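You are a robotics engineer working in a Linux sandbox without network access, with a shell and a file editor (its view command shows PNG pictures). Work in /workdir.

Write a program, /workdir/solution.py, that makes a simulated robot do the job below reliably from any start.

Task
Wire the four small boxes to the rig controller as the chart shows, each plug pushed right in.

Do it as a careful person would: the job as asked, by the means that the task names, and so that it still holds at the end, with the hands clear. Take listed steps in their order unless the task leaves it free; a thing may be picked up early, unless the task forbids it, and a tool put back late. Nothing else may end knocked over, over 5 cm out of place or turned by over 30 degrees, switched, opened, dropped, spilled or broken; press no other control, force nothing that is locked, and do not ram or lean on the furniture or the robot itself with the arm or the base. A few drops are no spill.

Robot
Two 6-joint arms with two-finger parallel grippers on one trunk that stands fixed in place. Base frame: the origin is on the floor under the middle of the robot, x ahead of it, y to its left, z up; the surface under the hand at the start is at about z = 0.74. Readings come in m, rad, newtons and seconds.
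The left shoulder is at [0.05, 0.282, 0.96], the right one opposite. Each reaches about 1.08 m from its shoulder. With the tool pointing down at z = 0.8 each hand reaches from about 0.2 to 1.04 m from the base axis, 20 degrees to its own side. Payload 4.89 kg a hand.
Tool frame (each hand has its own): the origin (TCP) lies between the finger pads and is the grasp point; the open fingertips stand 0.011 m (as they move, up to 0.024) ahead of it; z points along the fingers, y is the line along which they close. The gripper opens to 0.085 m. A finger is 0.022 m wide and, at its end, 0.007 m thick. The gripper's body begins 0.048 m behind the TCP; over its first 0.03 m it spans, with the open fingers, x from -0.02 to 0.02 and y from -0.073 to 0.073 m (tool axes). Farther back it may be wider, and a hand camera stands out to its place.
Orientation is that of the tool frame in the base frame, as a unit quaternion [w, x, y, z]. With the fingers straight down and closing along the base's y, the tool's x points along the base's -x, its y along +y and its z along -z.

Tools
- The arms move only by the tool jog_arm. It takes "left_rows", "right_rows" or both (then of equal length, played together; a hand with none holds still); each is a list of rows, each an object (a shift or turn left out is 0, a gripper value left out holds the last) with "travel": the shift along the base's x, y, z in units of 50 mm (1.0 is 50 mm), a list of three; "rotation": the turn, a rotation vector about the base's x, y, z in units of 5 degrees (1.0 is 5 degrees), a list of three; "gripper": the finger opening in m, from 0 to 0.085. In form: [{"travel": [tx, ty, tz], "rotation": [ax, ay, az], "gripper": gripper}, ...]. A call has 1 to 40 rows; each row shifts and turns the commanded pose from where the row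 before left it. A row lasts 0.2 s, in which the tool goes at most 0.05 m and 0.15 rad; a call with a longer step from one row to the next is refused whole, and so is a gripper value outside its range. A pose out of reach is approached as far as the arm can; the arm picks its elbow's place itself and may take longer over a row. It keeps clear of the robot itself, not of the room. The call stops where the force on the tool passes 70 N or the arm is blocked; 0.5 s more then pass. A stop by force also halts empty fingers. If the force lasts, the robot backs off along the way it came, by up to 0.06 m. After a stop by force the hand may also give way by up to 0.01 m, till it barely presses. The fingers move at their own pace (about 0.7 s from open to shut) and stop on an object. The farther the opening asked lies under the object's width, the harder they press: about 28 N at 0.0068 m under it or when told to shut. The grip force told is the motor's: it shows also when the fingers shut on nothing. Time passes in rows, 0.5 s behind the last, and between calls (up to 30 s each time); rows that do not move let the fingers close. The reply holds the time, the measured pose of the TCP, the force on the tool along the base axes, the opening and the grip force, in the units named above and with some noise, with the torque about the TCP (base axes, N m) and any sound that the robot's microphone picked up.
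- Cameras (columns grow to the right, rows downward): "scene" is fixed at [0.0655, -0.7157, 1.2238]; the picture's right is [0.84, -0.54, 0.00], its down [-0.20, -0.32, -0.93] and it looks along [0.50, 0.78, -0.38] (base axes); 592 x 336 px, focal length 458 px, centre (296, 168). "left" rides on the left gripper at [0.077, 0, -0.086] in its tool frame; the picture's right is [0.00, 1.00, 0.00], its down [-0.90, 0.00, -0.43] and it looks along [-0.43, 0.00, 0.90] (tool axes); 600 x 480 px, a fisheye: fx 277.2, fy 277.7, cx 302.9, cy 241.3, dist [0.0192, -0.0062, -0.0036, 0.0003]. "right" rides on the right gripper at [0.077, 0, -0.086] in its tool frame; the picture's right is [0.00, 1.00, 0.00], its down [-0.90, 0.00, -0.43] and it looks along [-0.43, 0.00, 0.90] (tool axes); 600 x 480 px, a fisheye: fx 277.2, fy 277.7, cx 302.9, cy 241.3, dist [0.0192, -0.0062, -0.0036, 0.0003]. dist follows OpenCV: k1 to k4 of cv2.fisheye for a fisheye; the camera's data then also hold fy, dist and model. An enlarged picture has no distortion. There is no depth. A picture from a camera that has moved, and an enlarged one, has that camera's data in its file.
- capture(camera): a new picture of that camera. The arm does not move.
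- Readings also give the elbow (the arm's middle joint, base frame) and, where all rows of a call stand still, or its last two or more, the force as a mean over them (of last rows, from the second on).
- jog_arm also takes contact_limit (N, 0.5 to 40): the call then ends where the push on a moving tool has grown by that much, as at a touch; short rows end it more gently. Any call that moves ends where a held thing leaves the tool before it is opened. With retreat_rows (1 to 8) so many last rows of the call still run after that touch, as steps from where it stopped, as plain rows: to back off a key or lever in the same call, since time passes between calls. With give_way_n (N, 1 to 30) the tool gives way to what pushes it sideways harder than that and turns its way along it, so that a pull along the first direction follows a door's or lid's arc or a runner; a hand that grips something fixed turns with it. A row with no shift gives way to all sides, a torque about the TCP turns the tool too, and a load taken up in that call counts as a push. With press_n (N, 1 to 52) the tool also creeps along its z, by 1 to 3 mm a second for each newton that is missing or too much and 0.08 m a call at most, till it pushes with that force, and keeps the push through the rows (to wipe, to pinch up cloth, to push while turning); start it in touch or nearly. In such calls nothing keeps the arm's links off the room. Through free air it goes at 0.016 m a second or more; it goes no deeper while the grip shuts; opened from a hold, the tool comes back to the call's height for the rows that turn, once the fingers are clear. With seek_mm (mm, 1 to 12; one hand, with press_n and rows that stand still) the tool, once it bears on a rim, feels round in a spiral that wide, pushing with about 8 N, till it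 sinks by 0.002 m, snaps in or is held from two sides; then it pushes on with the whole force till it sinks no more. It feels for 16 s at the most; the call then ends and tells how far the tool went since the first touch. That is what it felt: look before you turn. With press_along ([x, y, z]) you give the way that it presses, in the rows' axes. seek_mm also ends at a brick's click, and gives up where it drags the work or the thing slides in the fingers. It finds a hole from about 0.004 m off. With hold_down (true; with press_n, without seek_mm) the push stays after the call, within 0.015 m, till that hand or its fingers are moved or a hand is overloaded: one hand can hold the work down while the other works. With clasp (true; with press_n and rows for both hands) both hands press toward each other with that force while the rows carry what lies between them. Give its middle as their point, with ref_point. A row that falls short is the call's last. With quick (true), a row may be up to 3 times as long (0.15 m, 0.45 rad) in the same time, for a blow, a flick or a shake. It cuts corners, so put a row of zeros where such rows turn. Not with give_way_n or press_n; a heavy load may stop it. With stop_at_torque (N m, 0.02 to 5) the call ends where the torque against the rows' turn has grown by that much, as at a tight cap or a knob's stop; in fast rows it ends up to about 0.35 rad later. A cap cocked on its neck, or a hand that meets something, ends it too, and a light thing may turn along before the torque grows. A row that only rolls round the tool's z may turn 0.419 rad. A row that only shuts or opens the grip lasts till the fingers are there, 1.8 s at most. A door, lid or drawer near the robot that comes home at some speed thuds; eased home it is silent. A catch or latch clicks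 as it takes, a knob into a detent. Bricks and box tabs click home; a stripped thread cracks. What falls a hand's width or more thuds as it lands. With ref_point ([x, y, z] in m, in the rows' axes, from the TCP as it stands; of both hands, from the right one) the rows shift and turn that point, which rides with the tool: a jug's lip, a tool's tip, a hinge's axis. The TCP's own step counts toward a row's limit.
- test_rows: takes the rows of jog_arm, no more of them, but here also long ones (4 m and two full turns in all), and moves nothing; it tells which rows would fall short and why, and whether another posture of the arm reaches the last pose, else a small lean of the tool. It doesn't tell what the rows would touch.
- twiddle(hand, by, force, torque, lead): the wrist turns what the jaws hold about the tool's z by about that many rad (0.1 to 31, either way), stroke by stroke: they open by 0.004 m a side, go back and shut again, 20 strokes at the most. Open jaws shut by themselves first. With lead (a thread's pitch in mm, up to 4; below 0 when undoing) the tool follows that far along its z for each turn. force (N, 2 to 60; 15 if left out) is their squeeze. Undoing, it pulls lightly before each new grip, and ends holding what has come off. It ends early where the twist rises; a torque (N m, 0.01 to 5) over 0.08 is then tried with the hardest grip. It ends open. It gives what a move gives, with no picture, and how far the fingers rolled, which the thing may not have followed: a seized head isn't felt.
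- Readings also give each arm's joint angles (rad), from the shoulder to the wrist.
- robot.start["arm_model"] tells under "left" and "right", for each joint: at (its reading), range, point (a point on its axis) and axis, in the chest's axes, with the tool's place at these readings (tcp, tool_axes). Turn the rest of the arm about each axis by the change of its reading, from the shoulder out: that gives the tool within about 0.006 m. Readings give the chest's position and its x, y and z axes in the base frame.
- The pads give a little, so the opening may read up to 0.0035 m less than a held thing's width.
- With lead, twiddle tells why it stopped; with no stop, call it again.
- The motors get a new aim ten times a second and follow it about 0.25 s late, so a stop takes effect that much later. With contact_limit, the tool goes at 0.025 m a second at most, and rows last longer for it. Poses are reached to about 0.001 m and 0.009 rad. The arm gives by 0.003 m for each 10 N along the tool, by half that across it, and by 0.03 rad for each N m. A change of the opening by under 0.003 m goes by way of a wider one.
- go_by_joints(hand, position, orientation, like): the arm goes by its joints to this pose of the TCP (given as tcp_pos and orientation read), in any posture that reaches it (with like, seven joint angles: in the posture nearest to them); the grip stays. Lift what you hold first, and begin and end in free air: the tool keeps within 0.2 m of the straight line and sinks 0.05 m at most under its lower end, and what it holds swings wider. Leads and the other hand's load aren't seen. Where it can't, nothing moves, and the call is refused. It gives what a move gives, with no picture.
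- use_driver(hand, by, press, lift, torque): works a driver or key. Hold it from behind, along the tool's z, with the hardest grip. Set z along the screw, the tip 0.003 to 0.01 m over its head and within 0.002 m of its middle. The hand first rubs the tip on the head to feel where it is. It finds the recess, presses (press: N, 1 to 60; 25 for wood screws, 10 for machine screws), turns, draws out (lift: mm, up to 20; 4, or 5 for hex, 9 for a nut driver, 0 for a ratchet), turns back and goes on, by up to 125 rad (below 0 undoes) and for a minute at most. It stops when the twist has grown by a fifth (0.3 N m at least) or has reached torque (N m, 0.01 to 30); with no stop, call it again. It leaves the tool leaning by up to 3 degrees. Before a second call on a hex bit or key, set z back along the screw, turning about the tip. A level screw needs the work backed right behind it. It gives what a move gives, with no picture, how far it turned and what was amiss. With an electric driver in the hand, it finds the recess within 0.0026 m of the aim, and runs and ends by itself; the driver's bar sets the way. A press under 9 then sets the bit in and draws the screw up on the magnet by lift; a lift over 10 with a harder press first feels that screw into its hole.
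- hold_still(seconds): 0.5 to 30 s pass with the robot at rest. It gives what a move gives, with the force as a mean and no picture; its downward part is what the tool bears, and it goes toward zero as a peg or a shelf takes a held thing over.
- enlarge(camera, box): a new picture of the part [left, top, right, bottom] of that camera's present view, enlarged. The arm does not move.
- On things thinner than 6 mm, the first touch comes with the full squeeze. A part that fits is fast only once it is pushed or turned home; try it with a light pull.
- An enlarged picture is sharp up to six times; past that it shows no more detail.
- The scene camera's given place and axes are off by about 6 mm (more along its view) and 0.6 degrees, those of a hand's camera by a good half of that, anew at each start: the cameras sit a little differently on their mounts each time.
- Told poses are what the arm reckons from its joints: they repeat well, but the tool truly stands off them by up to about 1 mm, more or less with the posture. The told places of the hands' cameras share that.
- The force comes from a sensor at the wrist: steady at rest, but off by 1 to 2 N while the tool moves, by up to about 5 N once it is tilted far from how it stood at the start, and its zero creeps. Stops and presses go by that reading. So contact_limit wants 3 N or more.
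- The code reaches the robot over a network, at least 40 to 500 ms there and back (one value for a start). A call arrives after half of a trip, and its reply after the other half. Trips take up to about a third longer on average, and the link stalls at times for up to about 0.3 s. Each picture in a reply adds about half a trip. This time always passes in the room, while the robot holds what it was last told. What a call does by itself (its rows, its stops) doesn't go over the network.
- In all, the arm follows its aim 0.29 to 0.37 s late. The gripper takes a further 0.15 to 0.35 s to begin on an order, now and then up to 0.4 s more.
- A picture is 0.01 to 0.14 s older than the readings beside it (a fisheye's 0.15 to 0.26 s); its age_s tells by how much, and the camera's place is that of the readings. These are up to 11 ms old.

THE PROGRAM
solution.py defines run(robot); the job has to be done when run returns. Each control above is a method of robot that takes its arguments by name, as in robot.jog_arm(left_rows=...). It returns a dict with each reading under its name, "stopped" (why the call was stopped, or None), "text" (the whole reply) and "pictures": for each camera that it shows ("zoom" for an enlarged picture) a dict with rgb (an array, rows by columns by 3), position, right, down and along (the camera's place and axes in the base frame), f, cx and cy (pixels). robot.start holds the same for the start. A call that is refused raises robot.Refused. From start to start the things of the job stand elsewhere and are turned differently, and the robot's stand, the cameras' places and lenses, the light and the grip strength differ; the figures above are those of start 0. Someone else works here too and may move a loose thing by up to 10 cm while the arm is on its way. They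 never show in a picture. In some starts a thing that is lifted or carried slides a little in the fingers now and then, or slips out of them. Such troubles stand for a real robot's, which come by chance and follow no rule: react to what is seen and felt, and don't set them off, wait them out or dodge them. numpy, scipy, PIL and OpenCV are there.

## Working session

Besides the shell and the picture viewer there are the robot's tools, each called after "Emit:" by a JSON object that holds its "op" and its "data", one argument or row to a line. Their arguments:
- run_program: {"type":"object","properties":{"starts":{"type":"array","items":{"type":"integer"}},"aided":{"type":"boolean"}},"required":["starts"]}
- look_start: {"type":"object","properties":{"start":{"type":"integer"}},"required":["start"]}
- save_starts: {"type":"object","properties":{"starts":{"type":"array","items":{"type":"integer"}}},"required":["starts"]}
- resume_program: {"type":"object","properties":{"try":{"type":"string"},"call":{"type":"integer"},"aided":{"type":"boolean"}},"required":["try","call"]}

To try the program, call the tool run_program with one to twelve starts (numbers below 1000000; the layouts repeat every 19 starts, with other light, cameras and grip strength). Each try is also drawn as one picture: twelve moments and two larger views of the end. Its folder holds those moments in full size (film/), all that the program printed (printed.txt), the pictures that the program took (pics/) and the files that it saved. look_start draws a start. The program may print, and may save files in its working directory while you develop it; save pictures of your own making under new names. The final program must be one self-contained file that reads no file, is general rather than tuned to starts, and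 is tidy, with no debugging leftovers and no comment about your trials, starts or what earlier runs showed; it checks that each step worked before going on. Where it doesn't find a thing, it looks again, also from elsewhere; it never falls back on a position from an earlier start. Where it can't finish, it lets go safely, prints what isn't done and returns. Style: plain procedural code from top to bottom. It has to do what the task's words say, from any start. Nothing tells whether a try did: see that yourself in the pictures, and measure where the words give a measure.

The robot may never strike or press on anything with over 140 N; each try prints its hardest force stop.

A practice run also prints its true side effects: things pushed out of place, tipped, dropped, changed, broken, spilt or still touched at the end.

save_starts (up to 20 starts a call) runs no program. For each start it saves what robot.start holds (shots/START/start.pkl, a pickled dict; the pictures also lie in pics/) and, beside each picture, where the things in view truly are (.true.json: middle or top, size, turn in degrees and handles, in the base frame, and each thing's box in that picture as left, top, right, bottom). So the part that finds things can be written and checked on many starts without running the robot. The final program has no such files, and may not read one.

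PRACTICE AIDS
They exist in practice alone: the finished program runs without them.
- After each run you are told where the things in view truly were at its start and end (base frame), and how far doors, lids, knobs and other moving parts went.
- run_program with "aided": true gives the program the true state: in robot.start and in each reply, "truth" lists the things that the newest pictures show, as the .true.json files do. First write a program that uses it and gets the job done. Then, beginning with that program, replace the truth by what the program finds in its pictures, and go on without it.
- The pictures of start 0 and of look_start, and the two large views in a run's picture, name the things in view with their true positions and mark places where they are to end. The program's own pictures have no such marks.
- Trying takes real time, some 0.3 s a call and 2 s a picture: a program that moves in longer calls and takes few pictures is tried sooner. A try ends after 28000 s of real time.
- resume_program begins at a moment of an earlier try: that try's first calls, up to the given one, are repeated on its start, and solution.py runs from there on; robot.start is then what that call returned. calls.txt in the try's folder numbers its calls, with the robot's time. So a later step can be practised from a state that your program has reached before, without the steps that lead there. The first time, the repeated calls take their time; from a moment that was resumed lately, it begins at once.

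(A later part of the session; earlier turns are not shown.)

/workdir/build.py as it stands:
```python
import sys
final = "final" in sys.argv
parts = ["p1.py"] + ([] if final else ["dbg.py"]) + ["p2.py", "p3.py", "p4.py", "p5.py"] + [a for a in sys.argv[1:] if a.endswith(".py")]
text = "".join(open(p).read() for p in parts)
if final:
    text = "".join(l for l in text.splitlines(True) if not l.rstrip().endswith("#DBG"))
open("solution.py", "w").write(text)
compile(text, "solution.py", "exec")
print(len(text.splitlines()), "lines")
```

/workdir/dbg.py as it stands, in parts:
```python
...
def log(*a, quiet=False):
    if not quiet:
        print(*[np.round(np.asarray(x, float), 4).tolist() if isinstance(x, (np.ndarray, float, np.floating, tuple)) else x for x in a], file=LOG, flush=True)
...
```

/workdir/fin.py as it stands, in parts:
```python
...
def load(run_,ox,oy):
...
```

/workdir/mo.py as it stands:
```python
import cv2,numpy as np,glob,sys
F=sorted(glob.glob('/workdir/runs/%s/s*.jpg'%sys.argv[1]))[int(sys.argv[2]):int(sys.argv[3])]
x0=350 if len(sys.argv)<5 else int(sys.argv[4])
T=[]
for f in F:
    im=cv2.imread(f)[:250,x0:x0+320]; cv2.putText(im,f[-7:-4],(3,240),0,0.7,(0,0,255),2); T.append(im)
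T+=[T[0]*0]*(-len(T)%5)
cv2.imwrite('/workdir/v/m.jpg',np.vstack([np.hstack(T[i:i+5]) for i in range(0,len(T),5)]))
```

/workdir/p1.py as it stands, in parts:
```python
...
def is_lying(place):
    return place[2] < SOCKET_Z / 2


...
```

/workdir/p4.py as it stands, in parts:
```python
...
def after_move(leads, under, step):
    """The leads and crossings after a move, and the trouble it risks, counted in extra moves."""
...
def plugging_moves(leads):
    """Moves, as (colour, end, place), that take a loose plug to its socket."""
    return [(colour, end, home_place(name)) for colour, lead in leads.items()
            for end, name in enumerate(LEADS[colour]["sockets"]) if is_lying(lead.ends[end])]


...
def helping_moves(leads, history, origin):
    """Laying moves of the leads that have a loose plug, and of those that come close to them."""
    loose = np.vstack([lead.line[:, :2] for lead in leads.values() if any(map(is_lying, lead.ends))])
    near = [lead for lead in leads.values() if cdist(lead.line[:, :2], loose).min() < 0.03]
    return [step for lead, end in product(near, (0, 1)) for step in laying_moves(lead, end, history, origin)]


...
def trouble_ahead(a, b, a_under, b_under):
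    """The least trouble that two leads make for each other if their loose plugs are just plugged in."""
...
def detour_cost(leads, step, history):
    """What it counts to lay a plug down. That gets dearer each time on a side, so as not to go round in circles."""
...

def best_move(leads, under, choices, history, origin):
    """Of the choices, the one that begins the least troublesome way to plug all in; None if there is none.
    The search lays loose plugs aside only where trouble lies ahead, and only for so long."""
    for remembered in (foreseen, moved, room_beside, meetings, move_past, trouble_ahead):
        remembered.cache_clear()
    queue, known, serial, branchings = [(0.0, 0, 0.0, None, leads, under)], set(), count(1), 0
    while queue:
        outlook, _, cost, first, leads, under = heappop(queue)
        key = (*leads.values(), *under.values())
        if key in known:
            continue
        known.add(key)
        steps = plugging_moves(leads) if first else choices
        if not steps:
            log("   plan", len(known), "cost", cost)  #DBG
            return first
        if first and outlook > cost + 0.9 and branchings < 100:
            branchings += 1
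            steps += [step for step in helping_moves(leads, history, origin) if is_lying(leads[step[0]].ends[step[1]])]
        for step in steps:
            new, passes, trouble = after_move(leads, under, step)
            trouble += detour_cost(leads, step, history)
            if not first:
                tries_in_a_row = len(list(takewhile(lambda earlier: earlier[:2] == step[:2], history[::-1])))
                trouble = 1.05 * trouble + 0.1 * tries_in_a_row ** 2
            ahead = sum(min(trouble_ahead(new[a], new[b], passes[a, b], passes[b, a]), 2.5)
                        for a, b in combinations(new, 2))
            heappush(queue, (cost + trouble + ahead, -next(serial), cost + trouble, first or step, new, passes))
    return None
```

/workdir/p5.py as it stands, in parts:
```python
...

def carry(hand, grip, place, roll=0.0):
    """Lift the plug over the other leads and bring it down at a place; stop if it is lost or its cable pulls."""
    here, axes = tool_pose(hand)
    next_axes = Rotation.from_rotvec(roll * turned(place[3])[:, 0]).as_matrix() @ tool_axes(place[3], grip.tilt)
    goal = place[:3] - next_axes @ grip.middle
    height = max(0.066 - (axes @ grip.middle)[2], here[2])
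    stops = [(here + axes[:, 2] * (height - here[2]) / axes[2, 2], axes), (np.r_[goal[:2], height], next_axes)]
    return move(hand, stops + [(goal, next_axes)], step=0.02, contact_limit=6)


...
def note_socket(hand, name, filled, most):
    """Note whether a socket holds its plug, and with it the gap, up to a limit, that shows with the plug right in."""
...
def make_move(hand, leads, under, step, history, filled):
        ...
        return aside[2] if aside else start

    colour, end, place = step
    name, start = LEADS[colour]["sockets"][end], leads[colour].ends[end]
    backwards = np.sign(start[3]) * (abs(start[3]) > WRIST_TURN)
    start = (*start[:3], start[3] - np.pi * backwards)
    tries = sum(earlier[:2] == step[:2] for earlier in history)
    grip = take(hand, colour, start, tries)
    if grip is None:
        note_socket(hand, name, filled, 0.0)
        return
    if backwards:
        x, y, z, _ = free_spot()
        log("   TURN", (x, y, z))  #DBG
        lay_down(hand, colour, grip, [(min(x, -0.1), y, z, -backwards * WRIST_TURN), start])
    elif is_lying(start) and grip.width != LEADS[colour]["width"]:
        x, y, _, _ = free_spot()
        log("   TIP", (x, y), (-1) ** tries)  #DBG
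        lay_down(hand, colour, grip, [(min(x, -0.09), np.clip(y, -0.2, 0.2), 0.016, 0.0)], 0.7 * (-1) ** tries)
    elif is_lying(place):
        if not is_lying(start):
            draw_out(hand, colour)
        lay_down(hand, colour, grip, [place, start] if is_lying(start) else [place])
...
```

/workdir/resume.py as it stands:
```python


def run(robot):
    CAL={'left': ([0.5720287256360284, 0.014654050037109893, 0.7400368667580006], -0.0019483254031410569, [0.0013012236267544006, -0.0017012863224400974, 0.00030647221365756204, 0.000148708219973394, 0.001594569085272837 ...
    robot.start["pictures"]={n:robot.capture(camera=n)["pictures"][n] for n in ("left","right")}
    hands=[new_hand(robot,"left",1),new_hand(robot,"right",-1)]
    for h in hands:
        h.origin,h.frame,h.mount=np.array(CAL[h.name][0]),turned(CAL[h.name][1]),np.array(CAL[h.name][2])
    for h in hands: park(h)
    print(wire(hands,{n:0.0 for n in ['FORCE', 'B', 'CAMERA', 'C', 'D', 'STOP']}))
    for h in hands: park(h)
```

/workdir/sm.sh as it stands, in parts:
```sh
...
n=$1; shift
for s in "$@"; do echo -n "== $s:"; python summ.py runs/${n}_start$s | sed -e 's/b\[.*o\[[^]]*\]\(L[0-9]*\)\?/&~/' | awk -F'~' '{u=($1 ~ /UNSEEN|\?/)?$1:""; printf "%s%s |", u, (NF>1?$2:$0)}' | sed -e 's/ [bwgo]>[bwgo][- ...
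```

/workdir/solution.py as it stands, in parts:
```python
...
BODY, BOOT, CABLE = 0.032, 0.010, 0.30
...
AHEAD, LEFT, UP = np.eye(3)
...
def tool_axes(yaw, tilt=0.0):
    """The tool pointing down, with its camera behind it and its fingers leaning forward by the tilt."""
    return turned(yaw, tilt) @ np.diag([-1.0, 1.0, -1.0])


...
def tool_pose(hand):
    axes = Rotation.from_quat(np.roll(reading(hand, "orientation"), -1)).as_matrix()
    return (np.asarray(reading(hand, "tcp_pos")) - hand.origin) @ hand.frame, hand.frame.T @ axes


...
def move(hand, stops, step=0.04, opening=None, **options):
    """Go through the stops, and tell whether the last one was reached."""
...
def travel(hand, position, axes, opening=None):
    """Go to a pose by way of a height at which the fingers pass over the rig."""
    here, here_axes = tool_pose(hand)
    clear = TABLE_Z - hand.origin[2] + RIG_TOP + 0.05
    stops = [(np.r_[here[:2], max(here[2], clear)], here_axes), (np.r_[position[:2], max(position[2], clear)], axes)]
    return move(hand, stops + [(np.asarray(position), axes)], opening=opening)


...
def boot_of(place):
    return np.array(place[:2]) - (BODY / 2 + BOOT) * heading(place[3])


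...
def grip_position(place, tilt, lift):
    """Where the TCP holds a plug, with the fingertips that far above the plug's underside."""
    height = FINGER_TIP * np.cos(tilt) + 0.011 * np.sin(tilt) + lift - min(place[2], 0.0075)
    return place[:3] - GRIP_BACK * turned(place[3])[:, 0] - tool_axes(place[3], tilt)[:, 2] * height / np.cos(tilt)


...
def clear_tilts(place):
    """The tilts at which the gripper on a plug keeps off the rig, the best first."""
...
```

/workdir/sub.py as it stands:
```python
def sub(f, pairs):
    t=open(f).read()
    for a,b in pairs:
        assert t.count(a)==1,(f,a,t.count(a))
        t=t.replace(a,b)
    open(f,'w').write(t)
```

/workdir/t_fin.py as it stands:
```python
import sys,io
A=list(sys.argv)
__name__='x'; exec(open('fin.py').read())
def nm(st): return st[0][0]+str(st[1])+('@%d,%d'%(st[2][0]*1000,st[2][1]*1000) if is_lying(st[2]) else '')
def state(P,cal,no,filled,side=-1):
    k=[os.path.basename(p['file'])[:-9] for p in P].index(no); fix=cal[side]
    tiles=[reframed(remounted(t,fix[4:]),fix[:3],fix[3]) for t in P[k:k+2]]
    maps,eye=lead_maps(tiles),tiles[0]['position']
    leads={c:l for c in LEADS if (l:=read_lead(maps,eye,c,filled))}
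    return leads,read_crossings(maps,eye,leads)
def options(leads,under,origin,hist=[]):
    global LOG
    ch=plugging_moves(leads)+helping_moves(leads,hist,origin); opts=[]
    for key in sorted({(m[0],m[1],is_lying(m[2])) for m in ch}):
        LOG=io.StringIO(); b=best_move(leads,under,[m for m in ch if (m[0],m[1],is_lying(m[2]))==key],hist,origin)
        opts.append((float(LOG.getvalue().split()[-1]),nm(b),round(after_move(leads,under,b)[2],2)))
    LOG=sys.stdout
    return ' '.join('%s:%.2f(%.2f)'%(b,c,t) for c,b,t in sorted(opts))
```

```bash
cd /workdir && cut -c1-150 v/new2.txt | tail -26; ps aux | grep "bench.py" | head -3; free -m
```

```text
60 n8 worst0.0 tot0.0 knot0 t2 o1 b1 b0 w0 w1 g0 o0 g1
61 n9 worst0.0 tot0.0 knot0 t2 o0@-142,-203 g1 g0 o0 o1 b1 b0 w0 w1
62 n9 worst0.3 tot0.3 knot0 t2 b1@-130,219 w1 w0 b1 g1 g0 o0 o1 b0(0.3)
63 n8 worst0.1 tot0.1 knot0 t2 o1 o0 g1 g0 w0 w1 b1 b0
64 n8 worst0.3 tot0.3 knot0 t2 g1 w0 g0(0.3) o0 o1 w1 b1 b0
65 n9 worst1.5 tot2.1 knot0 t3 b0 w0 g1 g0 o0 w1@-156,47 o1(0.3) b1(1.5) w1
66 n9 worst0.3 tot0.3 knot0 t3 o0@-143,-203 g1 g0 o0 o1 w1 w0 b1 b0(0.3)
67 n9 worst0.0 tot0.0 knot0 t3 w0@-169,78 g1 b0 b1 w0 w1 g0 o0 o1
68 n8 worst0.0 tot0.0 knot0 t3 w1 g0 o1 o0 g1 b0 w0 b1
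69 n9 worst0.0 tot0.0 knot0 t7 o0@-91,-234 g1 b0 w0 w1 g0 o0 o1 b1
70 n10 worst0.0 tot0.0 knot0 t109 b0 w0@-198,129 o1 o0 g1 g0@-55,-47 b1 w0 w1 g0
71 n10 worst0.9 tot1.8 knot0 t81 w1@-170,60 o1@-121,-233 g0 b0 b1 w0 w1(0.3) o1(0.4) o0(0.9) g1
72 n10 worst0.5 tot0.5 knot0 t9 o0@-160,-185 b0 b1@-76,125(0.5) w1 w0 b1 g0 g1 o0 o1
73 n9 worst1.6 tot2.7 knot0 t48 b0 b1 o1 w1@-65,-145(0.8) w0(1.6) o0 g1 w1 g0(0.3)
74 n10 worst0.0 tot0.0 knot0 t11 o1 o0 b0@-141,273 b1@-98,239 b0 w0 g1 g0 w1 b1
75 n8 worst0.0 tot0.0 knot0 t2 o1 o0 g1 g0 w0 w1 b1 b0
76 n8 worst0.3 tot0.3 knot0 t6 g1 g0 o0 b1 b0 w0 o1 w1(0.3)
77 n9 worst0.3 tot0.3 knot0 t7 g0@-194,50 b1 b0 w0 w1 g0 g1 o0 o1(0.3)
78 n11 worst0.3 tot0.6 knot0 t18 g1@-182,-65 o1 o0 g1 g0 w1 b0@-190,254 b0@-186,276 w0(0.3) b1 b0(0.3)
79 n10 worst0.0 tot0.0 knot0 t9 g0@-185,98 o0 o1 w0 w1@-56,47 g1 g0 w1 b1 b0
80 n10 worst0.3 tot0.3 knot0 t5 o0@-65,-229 w0@-53,135 g1 o0 o1 g0 b0(0.3) w0 w1 b1
81 n8 worst0.0 tot0.0 knot0 t2 w1 g1 w0 g0 o0 o1 b1 b0
82 n9 worst1.5 tot1.9 knot0 t4 w0@-191,175 o0 g1 g0 w1 o1 b0(1.5) b1 w0(0.3)
83 n10 worst0.9 tot0.9 knot0 t7 g1@-58,-50 w1@-183,143(0.9) o1 o0 g1 g0 b0 b1 w1 w0
agent     8021  0.0  0.0   4324  2644 ?        S    00:49   0:00 grep bench.py
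               total        used        free      shared  buff/cache   available
Mem:            3984         550        3042          13         648        3434
Swap:              0           0           0
```

```bash
cd /workdir && pkill -f bench.py; cat runs/024_start*/log.txt | awk '$1=="plan"{print $2}' | sort -n | tail -12 | tr '\n' ' '; python - <<'E'
s=open('p4.py').read()
a=s.index('def best_move')
s=s[:a]+'''def best_move(leads, under, choices, history, origin):
    """Of the choices, the one that begins the least troublesome way to plug all in; None if there is none.
    The search lays loose plugs aside only where trouble lies ahead. If it runs long, the best guess so far is taken."""
    for remembered in (foreseen, moved, room_beside, meetings, move_past, trouble_ahead):
        remembered.cache_clear()
    queue, known, serial, branchings = [(0.0, 0, 0.0, None, leads, under)], set(), count(1), 0
    least, guess = np.inf, None
    while queue and len(known) < 5000:
        outlook, _, so_far, first, leads, under = heappop(queue)
        key = (*leads.values(), *under.values())
        if key in known:
            continue
        known.add(key)
        steps = plugging_moves(leads) if first else choices
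        if not steps:
            log("   plan", len(known), "cost", so_far)  #DBG
            return first
        if first and outlook > so_far + 0.9 and branchings < 100:
            branchings += 1
            steps += [step for step in helping_moves(leads, history, origin) if is_lying(leads[step[0]].ends[step[1]])]
        for step in steps:
            new, passes, trouble = after_move(leads, under, step)
            cost = so_far + trouble + detour_cost(leads, step, history)
            if not first:
                tries_in_a_row = len(list(takewhile(lambda earlier: earlier[:2] == step[:2], history[::-1])))
                cost = 1.05 * cost + 0.1 * tries_in_a_row ** 2
            ahead = [trouble_ahead(new[a], new[b], passes[a, b], passes[b, a]) for a, b in combinations(new, 2)]
            if cost + sum(ahead) < least:
                least, guess = cost + sum(ahead), first or step
            outlook = cost + sum(min(trouble, 2.5) for trouble in ahead)
            heappush(queue, (outlook, -next(serial), cost, first or step, new, passes))
    log("   plan", len(known), "guess", least)  #DBG
    return guess
'''
open('p4.py','w').write(s)
E
OMP_NUM_THREADS=1 nohup python bench.py new 70 160 > v/new2.txt 2>&1 &
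cd /workdir; python - <<'E'
import sys; sys.argv=['x']
exec(open('t_fin.py').read())
LOG=io.StringIO()
P,cal=load('runs/023_start2019',0.4722,0.065)
O=np.array([0.4722,0.065,0.74]); F=['B','STOP','F','CAMERA']
import resource
for no,f in (('080',[]),('245',F),('262',F),('296',F[:3]),('366',F[:3]+['FORCE']),('389',F+['FORCE']),('423',F+['FORCE'])):
    LOG=io.StringIO(); leads,under=state(P,cal,no,set(f))
    for hist in ([],[('green',0,(0,0,0,0)),('white',0,(0,0,0,0))]*4):
        LOG=io.StringIO(); t=time.time(); b=best_move(leads,under,plugging_moves(leads)+helping_moves(leads,hist,O),hist,O)
        print(no,len(hist),nm(b),LOG.getvalue().strip(),'%.0fs'%(time.time()-t),resource.getrusage(0).ru_maxrss//1000,'MB',flush=True)
E
```

```text
42 46 51 60 67 70 78 93 114 147 155 201 080 0 o0@-155,-202 plan 27 cost 2.7164 5s 478 MB
080 8 b0 plan 973 cost 17.8684 5s 478 MB
245 0 w1@-56,107 plan 11 cost 2.7111 1s 523 MB
245 8 b0 plan 17 cost 15.8976 1s 523 MB
262 0 w0@-63,186 plan 2288 cost 8.968 27s 625 MB
262 8 b0 plan 7 cost 9.281 1s 625 MB
296 0 w0@-65,184 plan 2460 cost 7.2864 29s 654 MB
296 8 b0 plan 12 cost 9.296 1s 654 MB
366 0 b0@-75,250 plan 5000 guess 5.7157 26s 670 MB
366 8 w0 plan 47 cost 20.8102 5s 670 MB
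389 0 b0@-95,250 plan 3476 cost 21.756 18s 671 MB
389 8 g1 plan 46 cost 23.4342 4s 671 MB
423 0 b1@-76,205 plan 1274 cost 14.304 16s 673 MB
423 8 g1 plan 6 cost 16.7884 1s 673 MB
```

```bash
cd /workdir && cat > mo3.py <<'E'
import cv2,numpy as np,sys,re
run=sys.argv[1]; x0=int(sys.argv[4])
keep=[int(re.search(r'survey (\d+)',l)[1]) for l in open('/workdir/runs/%s/list.txt'%run) if 'survey' in l and 'other' not in l]
T=[]
for k,n in list(enumerate(keep))[int(sys.argv[2]):int(sys.argv[3])]:
    im=cv2.imread('/workdir/runs/%s/s%02d.jpg'%(run,n))[:215,x0:x0+265].copy(); cv2.putText(im,'%d/%d'%(k,n),(3,208),0,0.5,(0,0,255),1); T.append(im)
T+=[T[0]*0]*(-len(T)%6)
cv2.imwrite('/workdir/v/m.jpg',np.vstack([np.hstack(T[i:i+6]) for i in range(0,len(T),6)]))
E
python mo3.py 023_start2019 11 41 190
```

```text
(no output)
```

View /workdir/v/m.jpg

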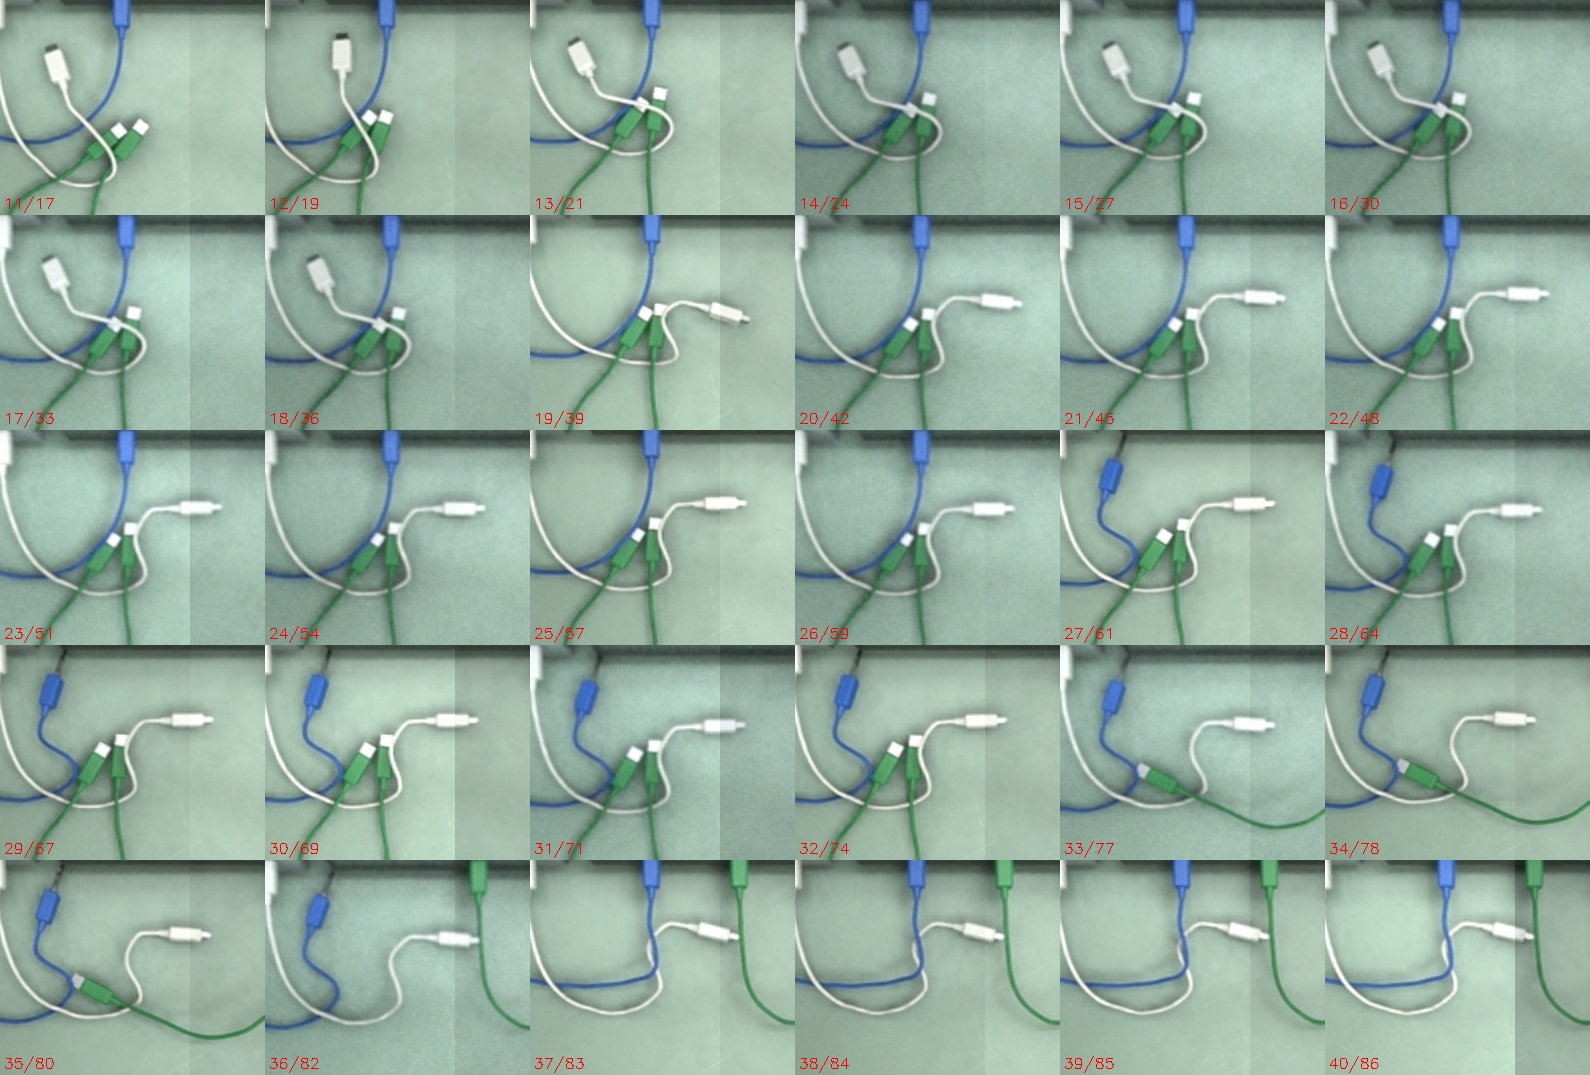

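```bash
cd /workdir && python - <<'E'
from sub import sub
sub('p5.py',[('''def carry(hand, grip, place, roll=0.0):
''','''def rake(hand, place):
    """Hook the shut fingers over a plug's boot and draw it away from the rig, to where the gripper has room."""
    x, y = boot_of(place)
    goal, axes = grip_position((min(x + 0.03, -BODY / 2), y, place[2], 0.0), 0.25, 0.002), tool_axes(0.0, 0.25)
    if travel(hand, goal + 0.06 * UP, axes, 0.0):
        move(hand, [(goal, axes)], step=0.005, contact_limit=5)
        move(hand, [(tool_pose(hand)[0] - 0.065 * AHEAD, axes)], step=0.01, contact_limit=5)
        move(hand, [(tool_pose(hand)[0] + 0.06 * UP, axes)], step=0.015)


def carry(hand, grip, place, roll=0.0):
'''),('''    if grip is None:
        note_socket(hand, name, filled, 0.0)
        return
''','''    if grip is None:
        note_socket(hand, name, filled, 0.0)
        if name not in filled and not clear_tilts(start):
            log("   RAKE", start)  #DBG
            rake(hand, leads[colour].ends[end])
        return
''')])
E
python mkresume.py runs/023_start2019 0.4722 0.065 FORCE B CAMERA D GRIPPER F STOP >/dev/null && python build.py resume.py && tail -3 runs/023_start2019/calls.txt
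```

```text
1080 lines
1116 1741.5 s enlarge
1117 1742.8 s jog_arm
1118 1745.5 s jog_arm
```

Emit:
{"op": "resume_program", "data": {
  "try": "023_start2019",
  "call": 1118,
  "aided": true
}}

```text
start 2019: the program ran to its end; ended at 3416 s after 1082 calls; force stops 0; side effects: none; picture: runs/025_start2019/film.png
truly, at the start (base frame, m): blue lead middle [0.287, 0.239, 0.743]; blue plug middle [0.353, 0.335, 0.747], turned -56.0 degrees; blue plug middle [0.4, 0.265, 0.747], turned -56.0 degrees; white lead middle [0.31, 0.032, 0.743]; white plug middle [0.404, 0.081, 0.746], turned -86.0 degrees; white plug middle [0.41, -0.003, 0.746], turned -86.0 degrees; green lead middle [0.282, -0.006, 0.744]; green plug middle [0.383, -0.048, 0.747], turned -88.0 degrees; green plug middle [0.379, 0.037, 0.747], turned -90.0 degrees; orange lead middle [0.261, -0.155, 0.743]; orange plug middle [0.366, -0.178, 0.746], turned -79.0 degrees; orange plug middle [0.35, -0.096, 0.746], turned -79.0 degrees; wiring chart middle [0.723, 0.074, 0.873], turned -85.0 degrees
truly, at the end (base frame, m): blue lead middle [0.38, 0.212, 0.773]; blue plug middle [0.467, 0.32, 0.78], turned -90.0 degrees; blue plug middle [0.467, 0.125, 0.78], turned 159.0 degrees; white lead middle [0.34, 0.198, 0.76]; white plug middle [0.456, 0.242, 0.78], turned -88.0 degrees; white plug middle [0.343, 0.095, 0.749], turned -45.0 degrees; green lead middle [0.367, -0.032, 0.764]; green plug middle [0.458, 0.045, 0.781], turned 90.0 degrees; green plug middle [0.458, -0.113, 0.78], turned 90.0 degrees; orange lead middle [0.366, -0.113, 0.761]; orange plug middle [0.457, -0.19, 0.78], turned -90.0 degrees; orange plug middle [0.456, -0.035, 0.781], turned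 -90.0 degrees; sensor barrel middle [0.398, -0.43, 0.761], turned -90.0 degrees; red light board middle [0.292, -0.448, 0.76], turned -90.0 degrees; sensor leaflet middle [0.617, -0.55, 0.873], turned -90.0 degrees; diffuser ring middle [0.398, -0.35, 0.746], turned -90.0 degrees
['C']
```

```bash
cd /workdir && python summ.py runs/025_start2019 | sed -e 's/ o\[in,in\]//' -e "s/JOGF [^']*'went[^|]*short/short/" | cut -c1-230 | head -64; python mo.py 025_start2019 0 20 170
```

```text
0 b[in,in] w[in,(-283,-141,100)]UNSEEN305 g[in,in] b>w-1 b>w-1 b>w+1 b>w-1 b>w+1 b>w+1 w>b+1 o>g+1 {match white [-0.0735, -0.0055] 0.5478}
1 b[in,in] w[in,(-74,-5,-110)] g[in,in]L327 w>b+1 b>w+1 b>w-1 o>g+1 c10.9 => g0@-156,-68 high o16.0 JOGF [-0.2, 0.6, 1.1] 0.016 ['heard: pop'] gap58.5(m0.0) {match white [-0.0655, -0.0075] 0.5765}
2 b[in,in] w[in,(-66,-7,-95)] g[(-161,-71,90),in]L282 w>b+1 b>w+1 b>w-1 g>o-1 c6.2 => b1@-76,105 o15.4 JOGF [1.3, 0.7, 0.1] 0.0154 ['heard: pop'] gap58.5(m0.0) {match white [-0.0795, 0.0105] 0.5726}
3 b[in,(-58,102,-25)] w[in,(-80,10,-95)] g[(-161,-69,85),in]L282 w>b+1 g>o-1 c0.6 => w1 HOV0.37 gap58.5(m0.0) {match white [-0.0795, 0.0105] 0.5604}
4 b[in,(-58,102,-25)] w[in,(-80,10,-95)] g[(-161,-69,85),in]L282 w>b+1 g>o-1 c0.7 => w1 HOV0.36 gap58.5(m0.0) {match white [-0.0795, 0.0265] 0.5532}
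5 b[in,(-58,102,-25)] w[in,(-80,26,100)]L338 g[(-161,-69,85),in]L282 w>b+1 g>o-1 c0.6 => g0 HOV0.52 o14.1 c1.9 TIP [-0.156, -0.048] -1 gap58.5(m0.0) {match white [-0.0715, 0.0085] 0.5764}
6 b[in,(-58,100,-25)] w[in,(-72,8,-80)] g[(-151,-55,55),in]L292 w>b+1 g>o-1 c0.3 => w1 HOV0.35 gap58.5(m0.0) {match white [-0.0795, 0.0105] 0.5586}
7 b[in,(-58,102,-25)] w[in,(-80,10,-95)] g[(-151,-53,55),in]L292 w>b+1 g>o-1 c0.4 => w1 HOV0.37 gap58.5(m0.0) {match white [-0.0795, 0.0265] 0.5613}
8 b[in,(-58,102,-25)] w[in,(-80,26,100)]L339 g[(-151,-53,55),in]L292 w>b+1 o>g+1 c0.3 => g0 HOV0.51 o14.1 c1.6 TIP [-0.136, -0.048] 1 gap58.5(m0.0) {match white [-0.0795, 0.0085] 0.5681}
9 b[in,(-58,100,-25)] w[in,(-80,8,-95)] g[(-141,-43,60),in]L288 w>b+1 o>g+1 c0.3 => w1 HOV0.36 gap58.5(m0.0) {match white [-0.0795, 0.0265] 0.5585}
10 b[in,(-58,102,-25)] w[in,(-80,26,100)]L338 g[(-141,-41,60),in]L288 w>b+1 g>o-1 c0.3 => g0 HOV0.51 o14.1 c1.6 TIP [-0.156, -0.048] -1 gap58.5(m0.0) {match white [-0.0715, 0.0085] 0.5808}
11 b[in,(-58,100,-25)] w[in,(-72,8,-80)] g[(-149,-55,50),in]L293 w>b+1 g>o-1 c0.3 => w1 HOV0.35 gap58.5(m0.0) {match white [-0.0715, 0.0085] 0.5771}
12 b[in,(-58,102,-25)] w[in,(-72,8,-80)] g[(-149,-53,50),in]L294 w>b+1 o>g+1 c0.4 => w1 HOV0.36 gap58.5(m0.0) {match white [-0.0795, 0.0105] 0.5754}
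13 b[in,(-58,102,-25)] w[in,(-80,10,-95)] g[(-149,-53,50),in]L293 w>b+1 o>g+1 c0.5 => b1 o15.4 HELD [-1.4, -0.3, 1.5] -1.0 tilt 82 thick 25 short16.149 snap gap-0.5 {match white [-0.0675, 0.0105] 0.5654}
14 b[in,in] w[in,(-68,10,-100)]L292 g[(-149,-53,50),in]L294 w>b+1 b>w+1 b>w-1 o>g+1 c6.1 => b0@-96,250 o14.7 JOGF [1.7, 0.8, 0.1] 0.0154 ['heard: pop'] gap58.5(m0.0) {match white [-0.0555, 0.0025] 0.5953}
15 b[(-96,253,50),in] w[in,(-56,2,-90)] g[(-149,-53,50),in]L294 w>b+1 b>w+1 b>w-1 o>g+1 c3.4 => b0 o15.4 snap gap-0.75 {match white [-0.0555, 0.0025] 0.5961}
16 b[in,in] w[in,(-56,2,-90)] g[(-149,-53,50),in]L293 w>b+1 b>w+1 b>w-1 o>g+1 c7.6 => b1@-96,105 high o15.4 JOGF [1.5, 0.3, 0.5] 0.0154 ['heard: pop'] gap58.5(m0.0) {match white [-0.0675, 0.0125] 0.5748}
17 b[in,(-54,114,-40)]UNSEEN305 w[in,(-68,12,-85)] g[(-149,-53,50),in]L294 w>b+1 g>o-1 {match white [-0.0655, 0.0305] 0.533}
18 b[in,(-54,112,-35)]UNSEEN305 w[in,(-66,31,90)]UNSEEN305 g[(-151,-55,50),in] b>w-1 o>g+1 {match white [-0.0675, 0.0165] 0.5924}
19 b[in,(-54,115,-40)]UNSEEN305 w[in,(-68,16,-85)] g[(-150,-54,50),in]L282 w>b+1 g>o-1 c0.3 => w1 HOV0.35 gap58.5(m0.0) {match white [-0.0615, 0.0145] 0.5756}
20 b[in,(-54,114,-40)]UNSEEN305 w[in,(-62,14,-75)] g[(-149,-53,50),in]L293 w>b+1 g>o-1 {match white [-0.0635, 0.0145] 0.5321}
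21 b[in,(-54,112,-35)]UNSEEN305 w[in,(-64,15,-75)] g[(-151,-55,50),in] w>b+1 o>g+1 {match white [-0.0675, 0.0165] 0.6016}
22 b[in,(-54,115,-40)]UNSEEN305 w[in,(-68,16,-85)] g[(-150,-54,50),in]L282 w>b+1 g>o-1 c0.4 => w1 HOV0.35 gap58.5(m0.0) {match white [-0.0635, 0.0325] 0.5638}
23 b[in,(-54,114,-40)]UNSEEN305 w[in,(-64,32,90)]L339 g[(-149,-53,50),in]L294 w>b+1 g>o-1 {match white [-0.0655, 0.0305] 0.5228}
24 b[in,(-54,112,-35)]UNSEEN305 w[in,(-66,31,90)]UNSEEN305 g[(-151,-55,50),in] b>w-1 o>g+1 {match white [-0.0675, 0.0165] 0.5931}
25 b[in,(-54,115,-40)]UNSEEN305 w[in,(-68,16,-85)] g[(-150,-54,50),in]L282 w>b+1 g>o-1 c3.3 => g0 HOV0.50 o14.1 c4.6 TIP [-0.136, -0.028] 1 gap58.5(m0.0) {match white [-0.0615, 0.0125] 0.5947}
26 b[in,(-54,112,-40)]UNSEEN305 w[in,(-62,12,-75)] g[(-151,-23,50),in]L295 w>b+1 o>g+1 {match white [-0.0715, 0.0285] 0.5291}
27 b[in,(-52,110,-35)]UNSEEN305 w[in,(-72,29,105)]UNSEEN305 g[(-153,-25,50),in] b>w-1 o>g+1 {match white [-0.0615, 0.0145] 0.601}
28 b[in,(-54,112,-40)]UNSEEN305 w[in,(-62,14,-75)] g[(-152,-22,55),in]L288 w>b+1 g>o-1 c0.3 => w1 HOV0.35 gap58.5(m0.0) {match white [-0.0615, 0.0145] 0.5666}
29 b[in,(-54,114,-40)]UNSEEN305 w[in,(-62,14,-75)] g[(-153,-21,55),in]L295 w>b+1 g>o-1 {match white [-0.0655, 0.0305] 0.5246}
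30 b[in,(-54,112,-35)]UNSEEN305 w[in,(-66,31,90)]UNSEEN305 g[(-153,-23,50),in] b>w-1 g>o-1 {match white [-0.0675, 0.0165] 0.589}
31 b[in,(-54,115,-40)]UNSEEN305 w[in,(-68,16,-85)] g[(-152,-18,55),in]L290 w>b+1 g>o-1 c0.4 => w1 HOV0.34 gap6.25(m0.0) {match white [-0.0695, 0.0145] 0.5755}
32 b[in,(-54,114,-40)]UNSEEN305 w[in,(-70,14,-90)] g[(-153,-21,55),in]L295 w>b+1 g>o-1 {match white [-0.0635, 0.0145] 0.5319}
33 b[in,(-52,112,-35)]UNSEEN305 w[in,(-64,15,-75)] g[(-153,-23,50),in] w>b+1 g>o-1 {match white [-0.0675, 0.0165] 0.5979}
34 b[in,(-54,115,-40)]UNSEEN305 w[in,(-68,16,-85)] g[(-152,-20,50),in]L288 w>b+1 g>o-1 c3.9 => w1 TILTS [] gap58.5(m0.0) RAKE [-0.0696, 0.0145, 0.006, -1.5708] {match white [-0.1295, 0.0225] 0.5478}
35 b[in,(-54,114,-40)]UNSEEN305 w[in,(-130,22,-100)] g[(-153,-21,55),in]L295 w>b+1 g>o-1 {match white [-0.1335, 0.0065] 0.5451}
36 b[in,(-54,114,-35)]UNSEEN305 w[in,(-133,7,-95)] g[(-153,-23,50),in] w>b+1 o>g+1 {match white [-0.1355, 0.0285] 0.5684}
37 b[in,(-54,115,-40)]UNSEEN305 w[in,(-136,28,-115)]L298 g[(-154,-20,55),in]L287 w>b+1 g>o-1 c4.9 => g1@-78,0 high o16.0 JOGF [-0.6, -0.4, 0.4] 0.016 ['heard: pop'] touch(z32) gap58.5(m0.0) {match white [-0.1355, 0.0265] 0.5773}
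38 b[in,(-54,114,-40)]UNSEEN305 w[in,(-135,26,-115)]L298 g[(-147,-25,60),(-74,-11,75)] w>b+1 g>o-1 o>g-1 {match white [-0.1315, 0.0065] 0.5217}
39 b[in,(-54,112,-40)]UNSEEN305 w[in,(-131,7,-90)] g[(-147,-25,60),(-74,-13,75)] w>b+1 g>o-1 g>o+1 {match white [-0.1275, 0.0245] 0.5827}
40 b[in,(-54,114,-40)]UNSEEN305 w[in,(-128,24,-100)]L298 g[(-146,-22,60),(-74,-10,80)] w>b+1 g>o-1 g>o+1 c9.9 => o0@-116,-85 o13.1 JOGF [-0.2, -0.6, 0.8] 0.0131 ['heard: pop'] gap58.5(m0.0) {match white [-0.1295, 0.0205] 0.5711}
41 b[in,(-54,112,-40)]UNSEEN305 w[in,(-130,20,-100)] g[(-151,-23,35),(-100,-13,55)] o[(-120,-91,55),in] w>b+1 {match white [-0.1315, 0.0385] 0.5247}
42 b[in,(-54,112,-40)]UNSEEN305 w[in,(-131,39,80)]L337 g[(-151,-23,40),(-99,-13,55)] o[(-119,-91,55),in] w>b+1 {match white [-0.1275, 0.0245] 0.5934}
43 b[in,(-54,114,-40)]UNSEEN305 w[in,(-128,24,-100)]L298 g[(-150,-22,35),(-100,-14,55)] o[(-118,-88,55),in] w>b+1 c3.8 => w1 HOV0.34 gap58.5(m0.0) {match white [-0.1295, 0.0225] 0.575}
44 b[in,(-54,114,-40)]UNSEEN305 w[in,(-130,22,-100)] g[(-151,-21,35),(-100,-11,55)] o[(-120,-89,55),in] w>b+1 {match white [-0.1315, 0.0025] 0.5439}
45 b[in,(-54,114,-40)]UNSEEN305 w[in,(-131,3,-90)]L322 g[(-151,-23,35),(-99,-11,55)] o[(-119,-89,55),in] w>b+1 {match white [-0.1355, 0.0285] 0.5694}
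46 b[in,(-54,115,-40)]UNSEEN305 w[in,(-136,28,-115)]L297 g[(-150,-20,35),(-100,-12,55)] o[(-118,-86,55),in] w>b+1 c3.9 => o0 high o12.8 snap gap-0.75 {match white [-0.1295, 0.0205] 0.582}
47 b[in,(-52,112,-40)]UNSEEN305 w[in,(-130,20,-100)] g[(-151,-23,35),(-100,-13,60)] w>b+1 {match white [-0.1315, 0.0385] 0.5406}
48 b[in,(-54,112,-40)]UNSEEN305 w[in,(-131,39,80)]L338 g[(-151,-23,40),(-101,-17,60)]L298 w>b+1 {match white [-0.1275, 0.0245] 0.5901}
49 b[in,(-54,114,-40)]UNSEEN305 w[in,(-128,24,-100)]L298 g[(-150,-22,35),(-100,-14,60)] w>b+1 c3.2 => w1 HOV0.34 gap58.5(m0.0) {match white [-0.1375, 0.0245] 0.5726}
50 b[in,(-54,114,-40)]UNSEEN305 w[in,(-138,24,-115)] g[(-151,-21,35),(-102,-13,60)] w>b+1 {match white [-0.1315, 0.0045] 0.5542}
51 b[in,(-54,114,-35)]UNSEEN305 w[in,(-131,5,-90)]L320 g[(-151,-21,40),(-101,-13,60)] w>b+1 {match white [-0.1295, 0.0225] 0.5831}
52 b[in,(-54,115,-40)]UNSEEN305 w[in,(-130,22,-100)] g[(-150,-20,35),(-100,-12,60)] w>b+1 c5.4 => w1 HOV0.40 gap58.5(m0.0) {match white [-0.1315, 0.0425] 0.5608}
53 b[in,(-54,114,-40)]UNSEEN305 w[in,(-132,42,80)]L334 g[(-151,-21,35),(-102,-13,60)] w>b+1 {match white [-0.1315, 0.0045] 0.5601}
54 b[in,(-54,114,-40)]UNSEEN305 w[in,(-131,5,-90)]L320 g[(-151,-21,40),(-101,-13,60)]L299 w>b+1 {match white [-0.1295, 0.0225] 0.5805}
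55 b[in,(-54,115,-40)]UNSEEN305 w[in,(-130,22,-100)] g[(-150,-20,35),(-100,-12,60)] w>b+1 c1.7 => g1 high o16.0 HELD [1.8, 0.3, -0.7] -180.0 tilt 90 thick 15 snap gap-0.25 {match white [-0.1295, 0.0205] 0.5772}
56 b[in,(-54,114,-40)]UNSEEN305 w[in,(-130,20,-100)] g[(-141,-25,65),in] w>b+1 g>o-1 {match white [-0.1315, 0.0385] 0.5222}
57 b[in,(-54,112,-40)]UNSEEN305 w[in,(-131,39,80)]L338 g[(-141,-27,65),in] w>b+1 g>o-1 {match white [-0.1275, 0.0245] 0.5946}
58 b[in,(-54,114,-40)]UNSEEN305 w[in,(-128,24,-100)]L298 g[(-142,-26,65),in] w>b+1 g>o-1 c11.4 => g1@-57,-152 high o16.0 JOGF [-0.7, -0.3, 1.3] 0.016 ['heard: pop'] gap58.5(m0.0) {match white [-0.1355, 0.0245] 0.5728}
59 b[in,(-54,114,-40)]UNSEEN305 w[in,(-135,24,-115)]L299 g[(-141,-27,60),(-56,-155,25)] w>b+1 g>o-1 {match white [-0.1335, 0.0045] 0.5494}
60 b[in,(-54,112,-40)]UNSEEN305 w[in,(-133,5,-100)] g[(-141,-27,60),(-58,-157,25)] w>b+1 g>o-1 {match white [-0.1355, 0.0265] 0.5786}
61 b[in,(-54,114,-40)]UNSEEN305 w[in,(-136,26,-115)]L298 g[(-142,-26,65),(-58,-155,25)] w>b+1 o>g+1 c3.4 => g0 o16.0 HELD [2.4, 0.9, 0.6] -179.0 tilt 88 thick 16 snap gap-0.75 {match white [-0.1275, 0.0245] 0.5636}
62 b[in,(-54,114,-40)]UNSEEN305 w[in,(-128,24,-100)]L296 g[in,(-52,-153,-20)] w>b+1 g>o-1 {match white [-0.1295, 0.0205] 0.5274}
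```

View /workdir/v/m.jpg

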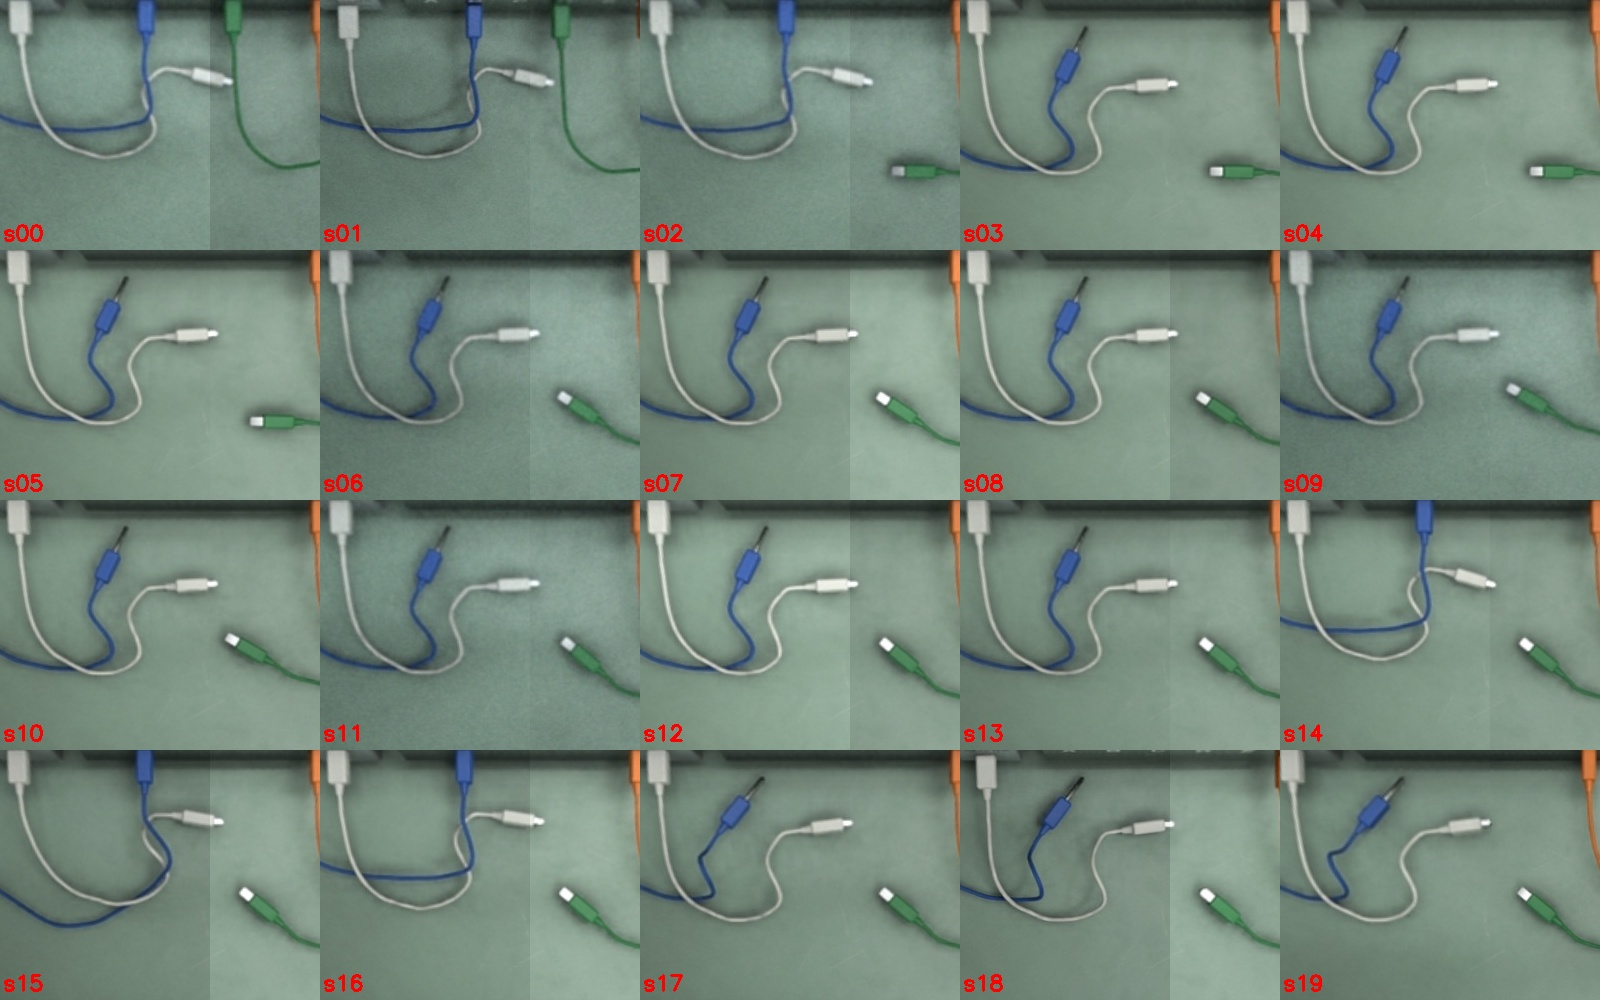

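```bash
cd /workdir && ls && awk '{w=substr($3,6)+0} w>2.5 || $1=="MEAN"' v/new2.txt; wc -l v/new2.txt; tail -3 v/new2.txt; python build.py final; wc -l solution.py
```

```text
aided.py
all.pkl
base.py
bench.py
build.py
dbg.py
dev.py
exp_head.py
fin.py
head_exp.py
lg.sh
mkresume.py
mo.py
mo2.py
mo3.py
mont.py
off.py
old
p1.py
p2.py
p3.py
p4.py
p5.py
pics
proto.py
resume.py
runs
shots
sm.sh
solution.py
start0
sub.py
summ.py
t_cal.py
t_cal2.py
t_col.py
t_ela.py
t_fin.py
t_fit.py
t_gap.py
t_gap2.py
t_per.py
t_plan.py
t_pred.py
t_rep.py
t_rig.py
t_sock.py
t_sock2.py
t_sur.py
t_trans.py
t_w.py
trans.pkl
v
vis.py
MEAN moves 9.19  worst>2.5: 0 worst>7: 0 knots 0  >14 moves 0  time mean 5.6 max 32
91 v/new2.txt
158 n8 worst1.5 tot2.1 knot0 t2 o1 o0(0.3) g1(1.5) g0 b1 b0(0.3) w0 w1
159 n10 worst0.3 tot0.5 knot0 t7 g1@-62,-97 w0@-54,49 g1 b0 w0 w1 g0 o0 b1 o1(0.3)
MEAN moves 9.19  worst>2.5: 0 worst>7: 0 knots 0  >14 moves 0  time mean 5.6 max 32
997 lines
997 solution.py
```

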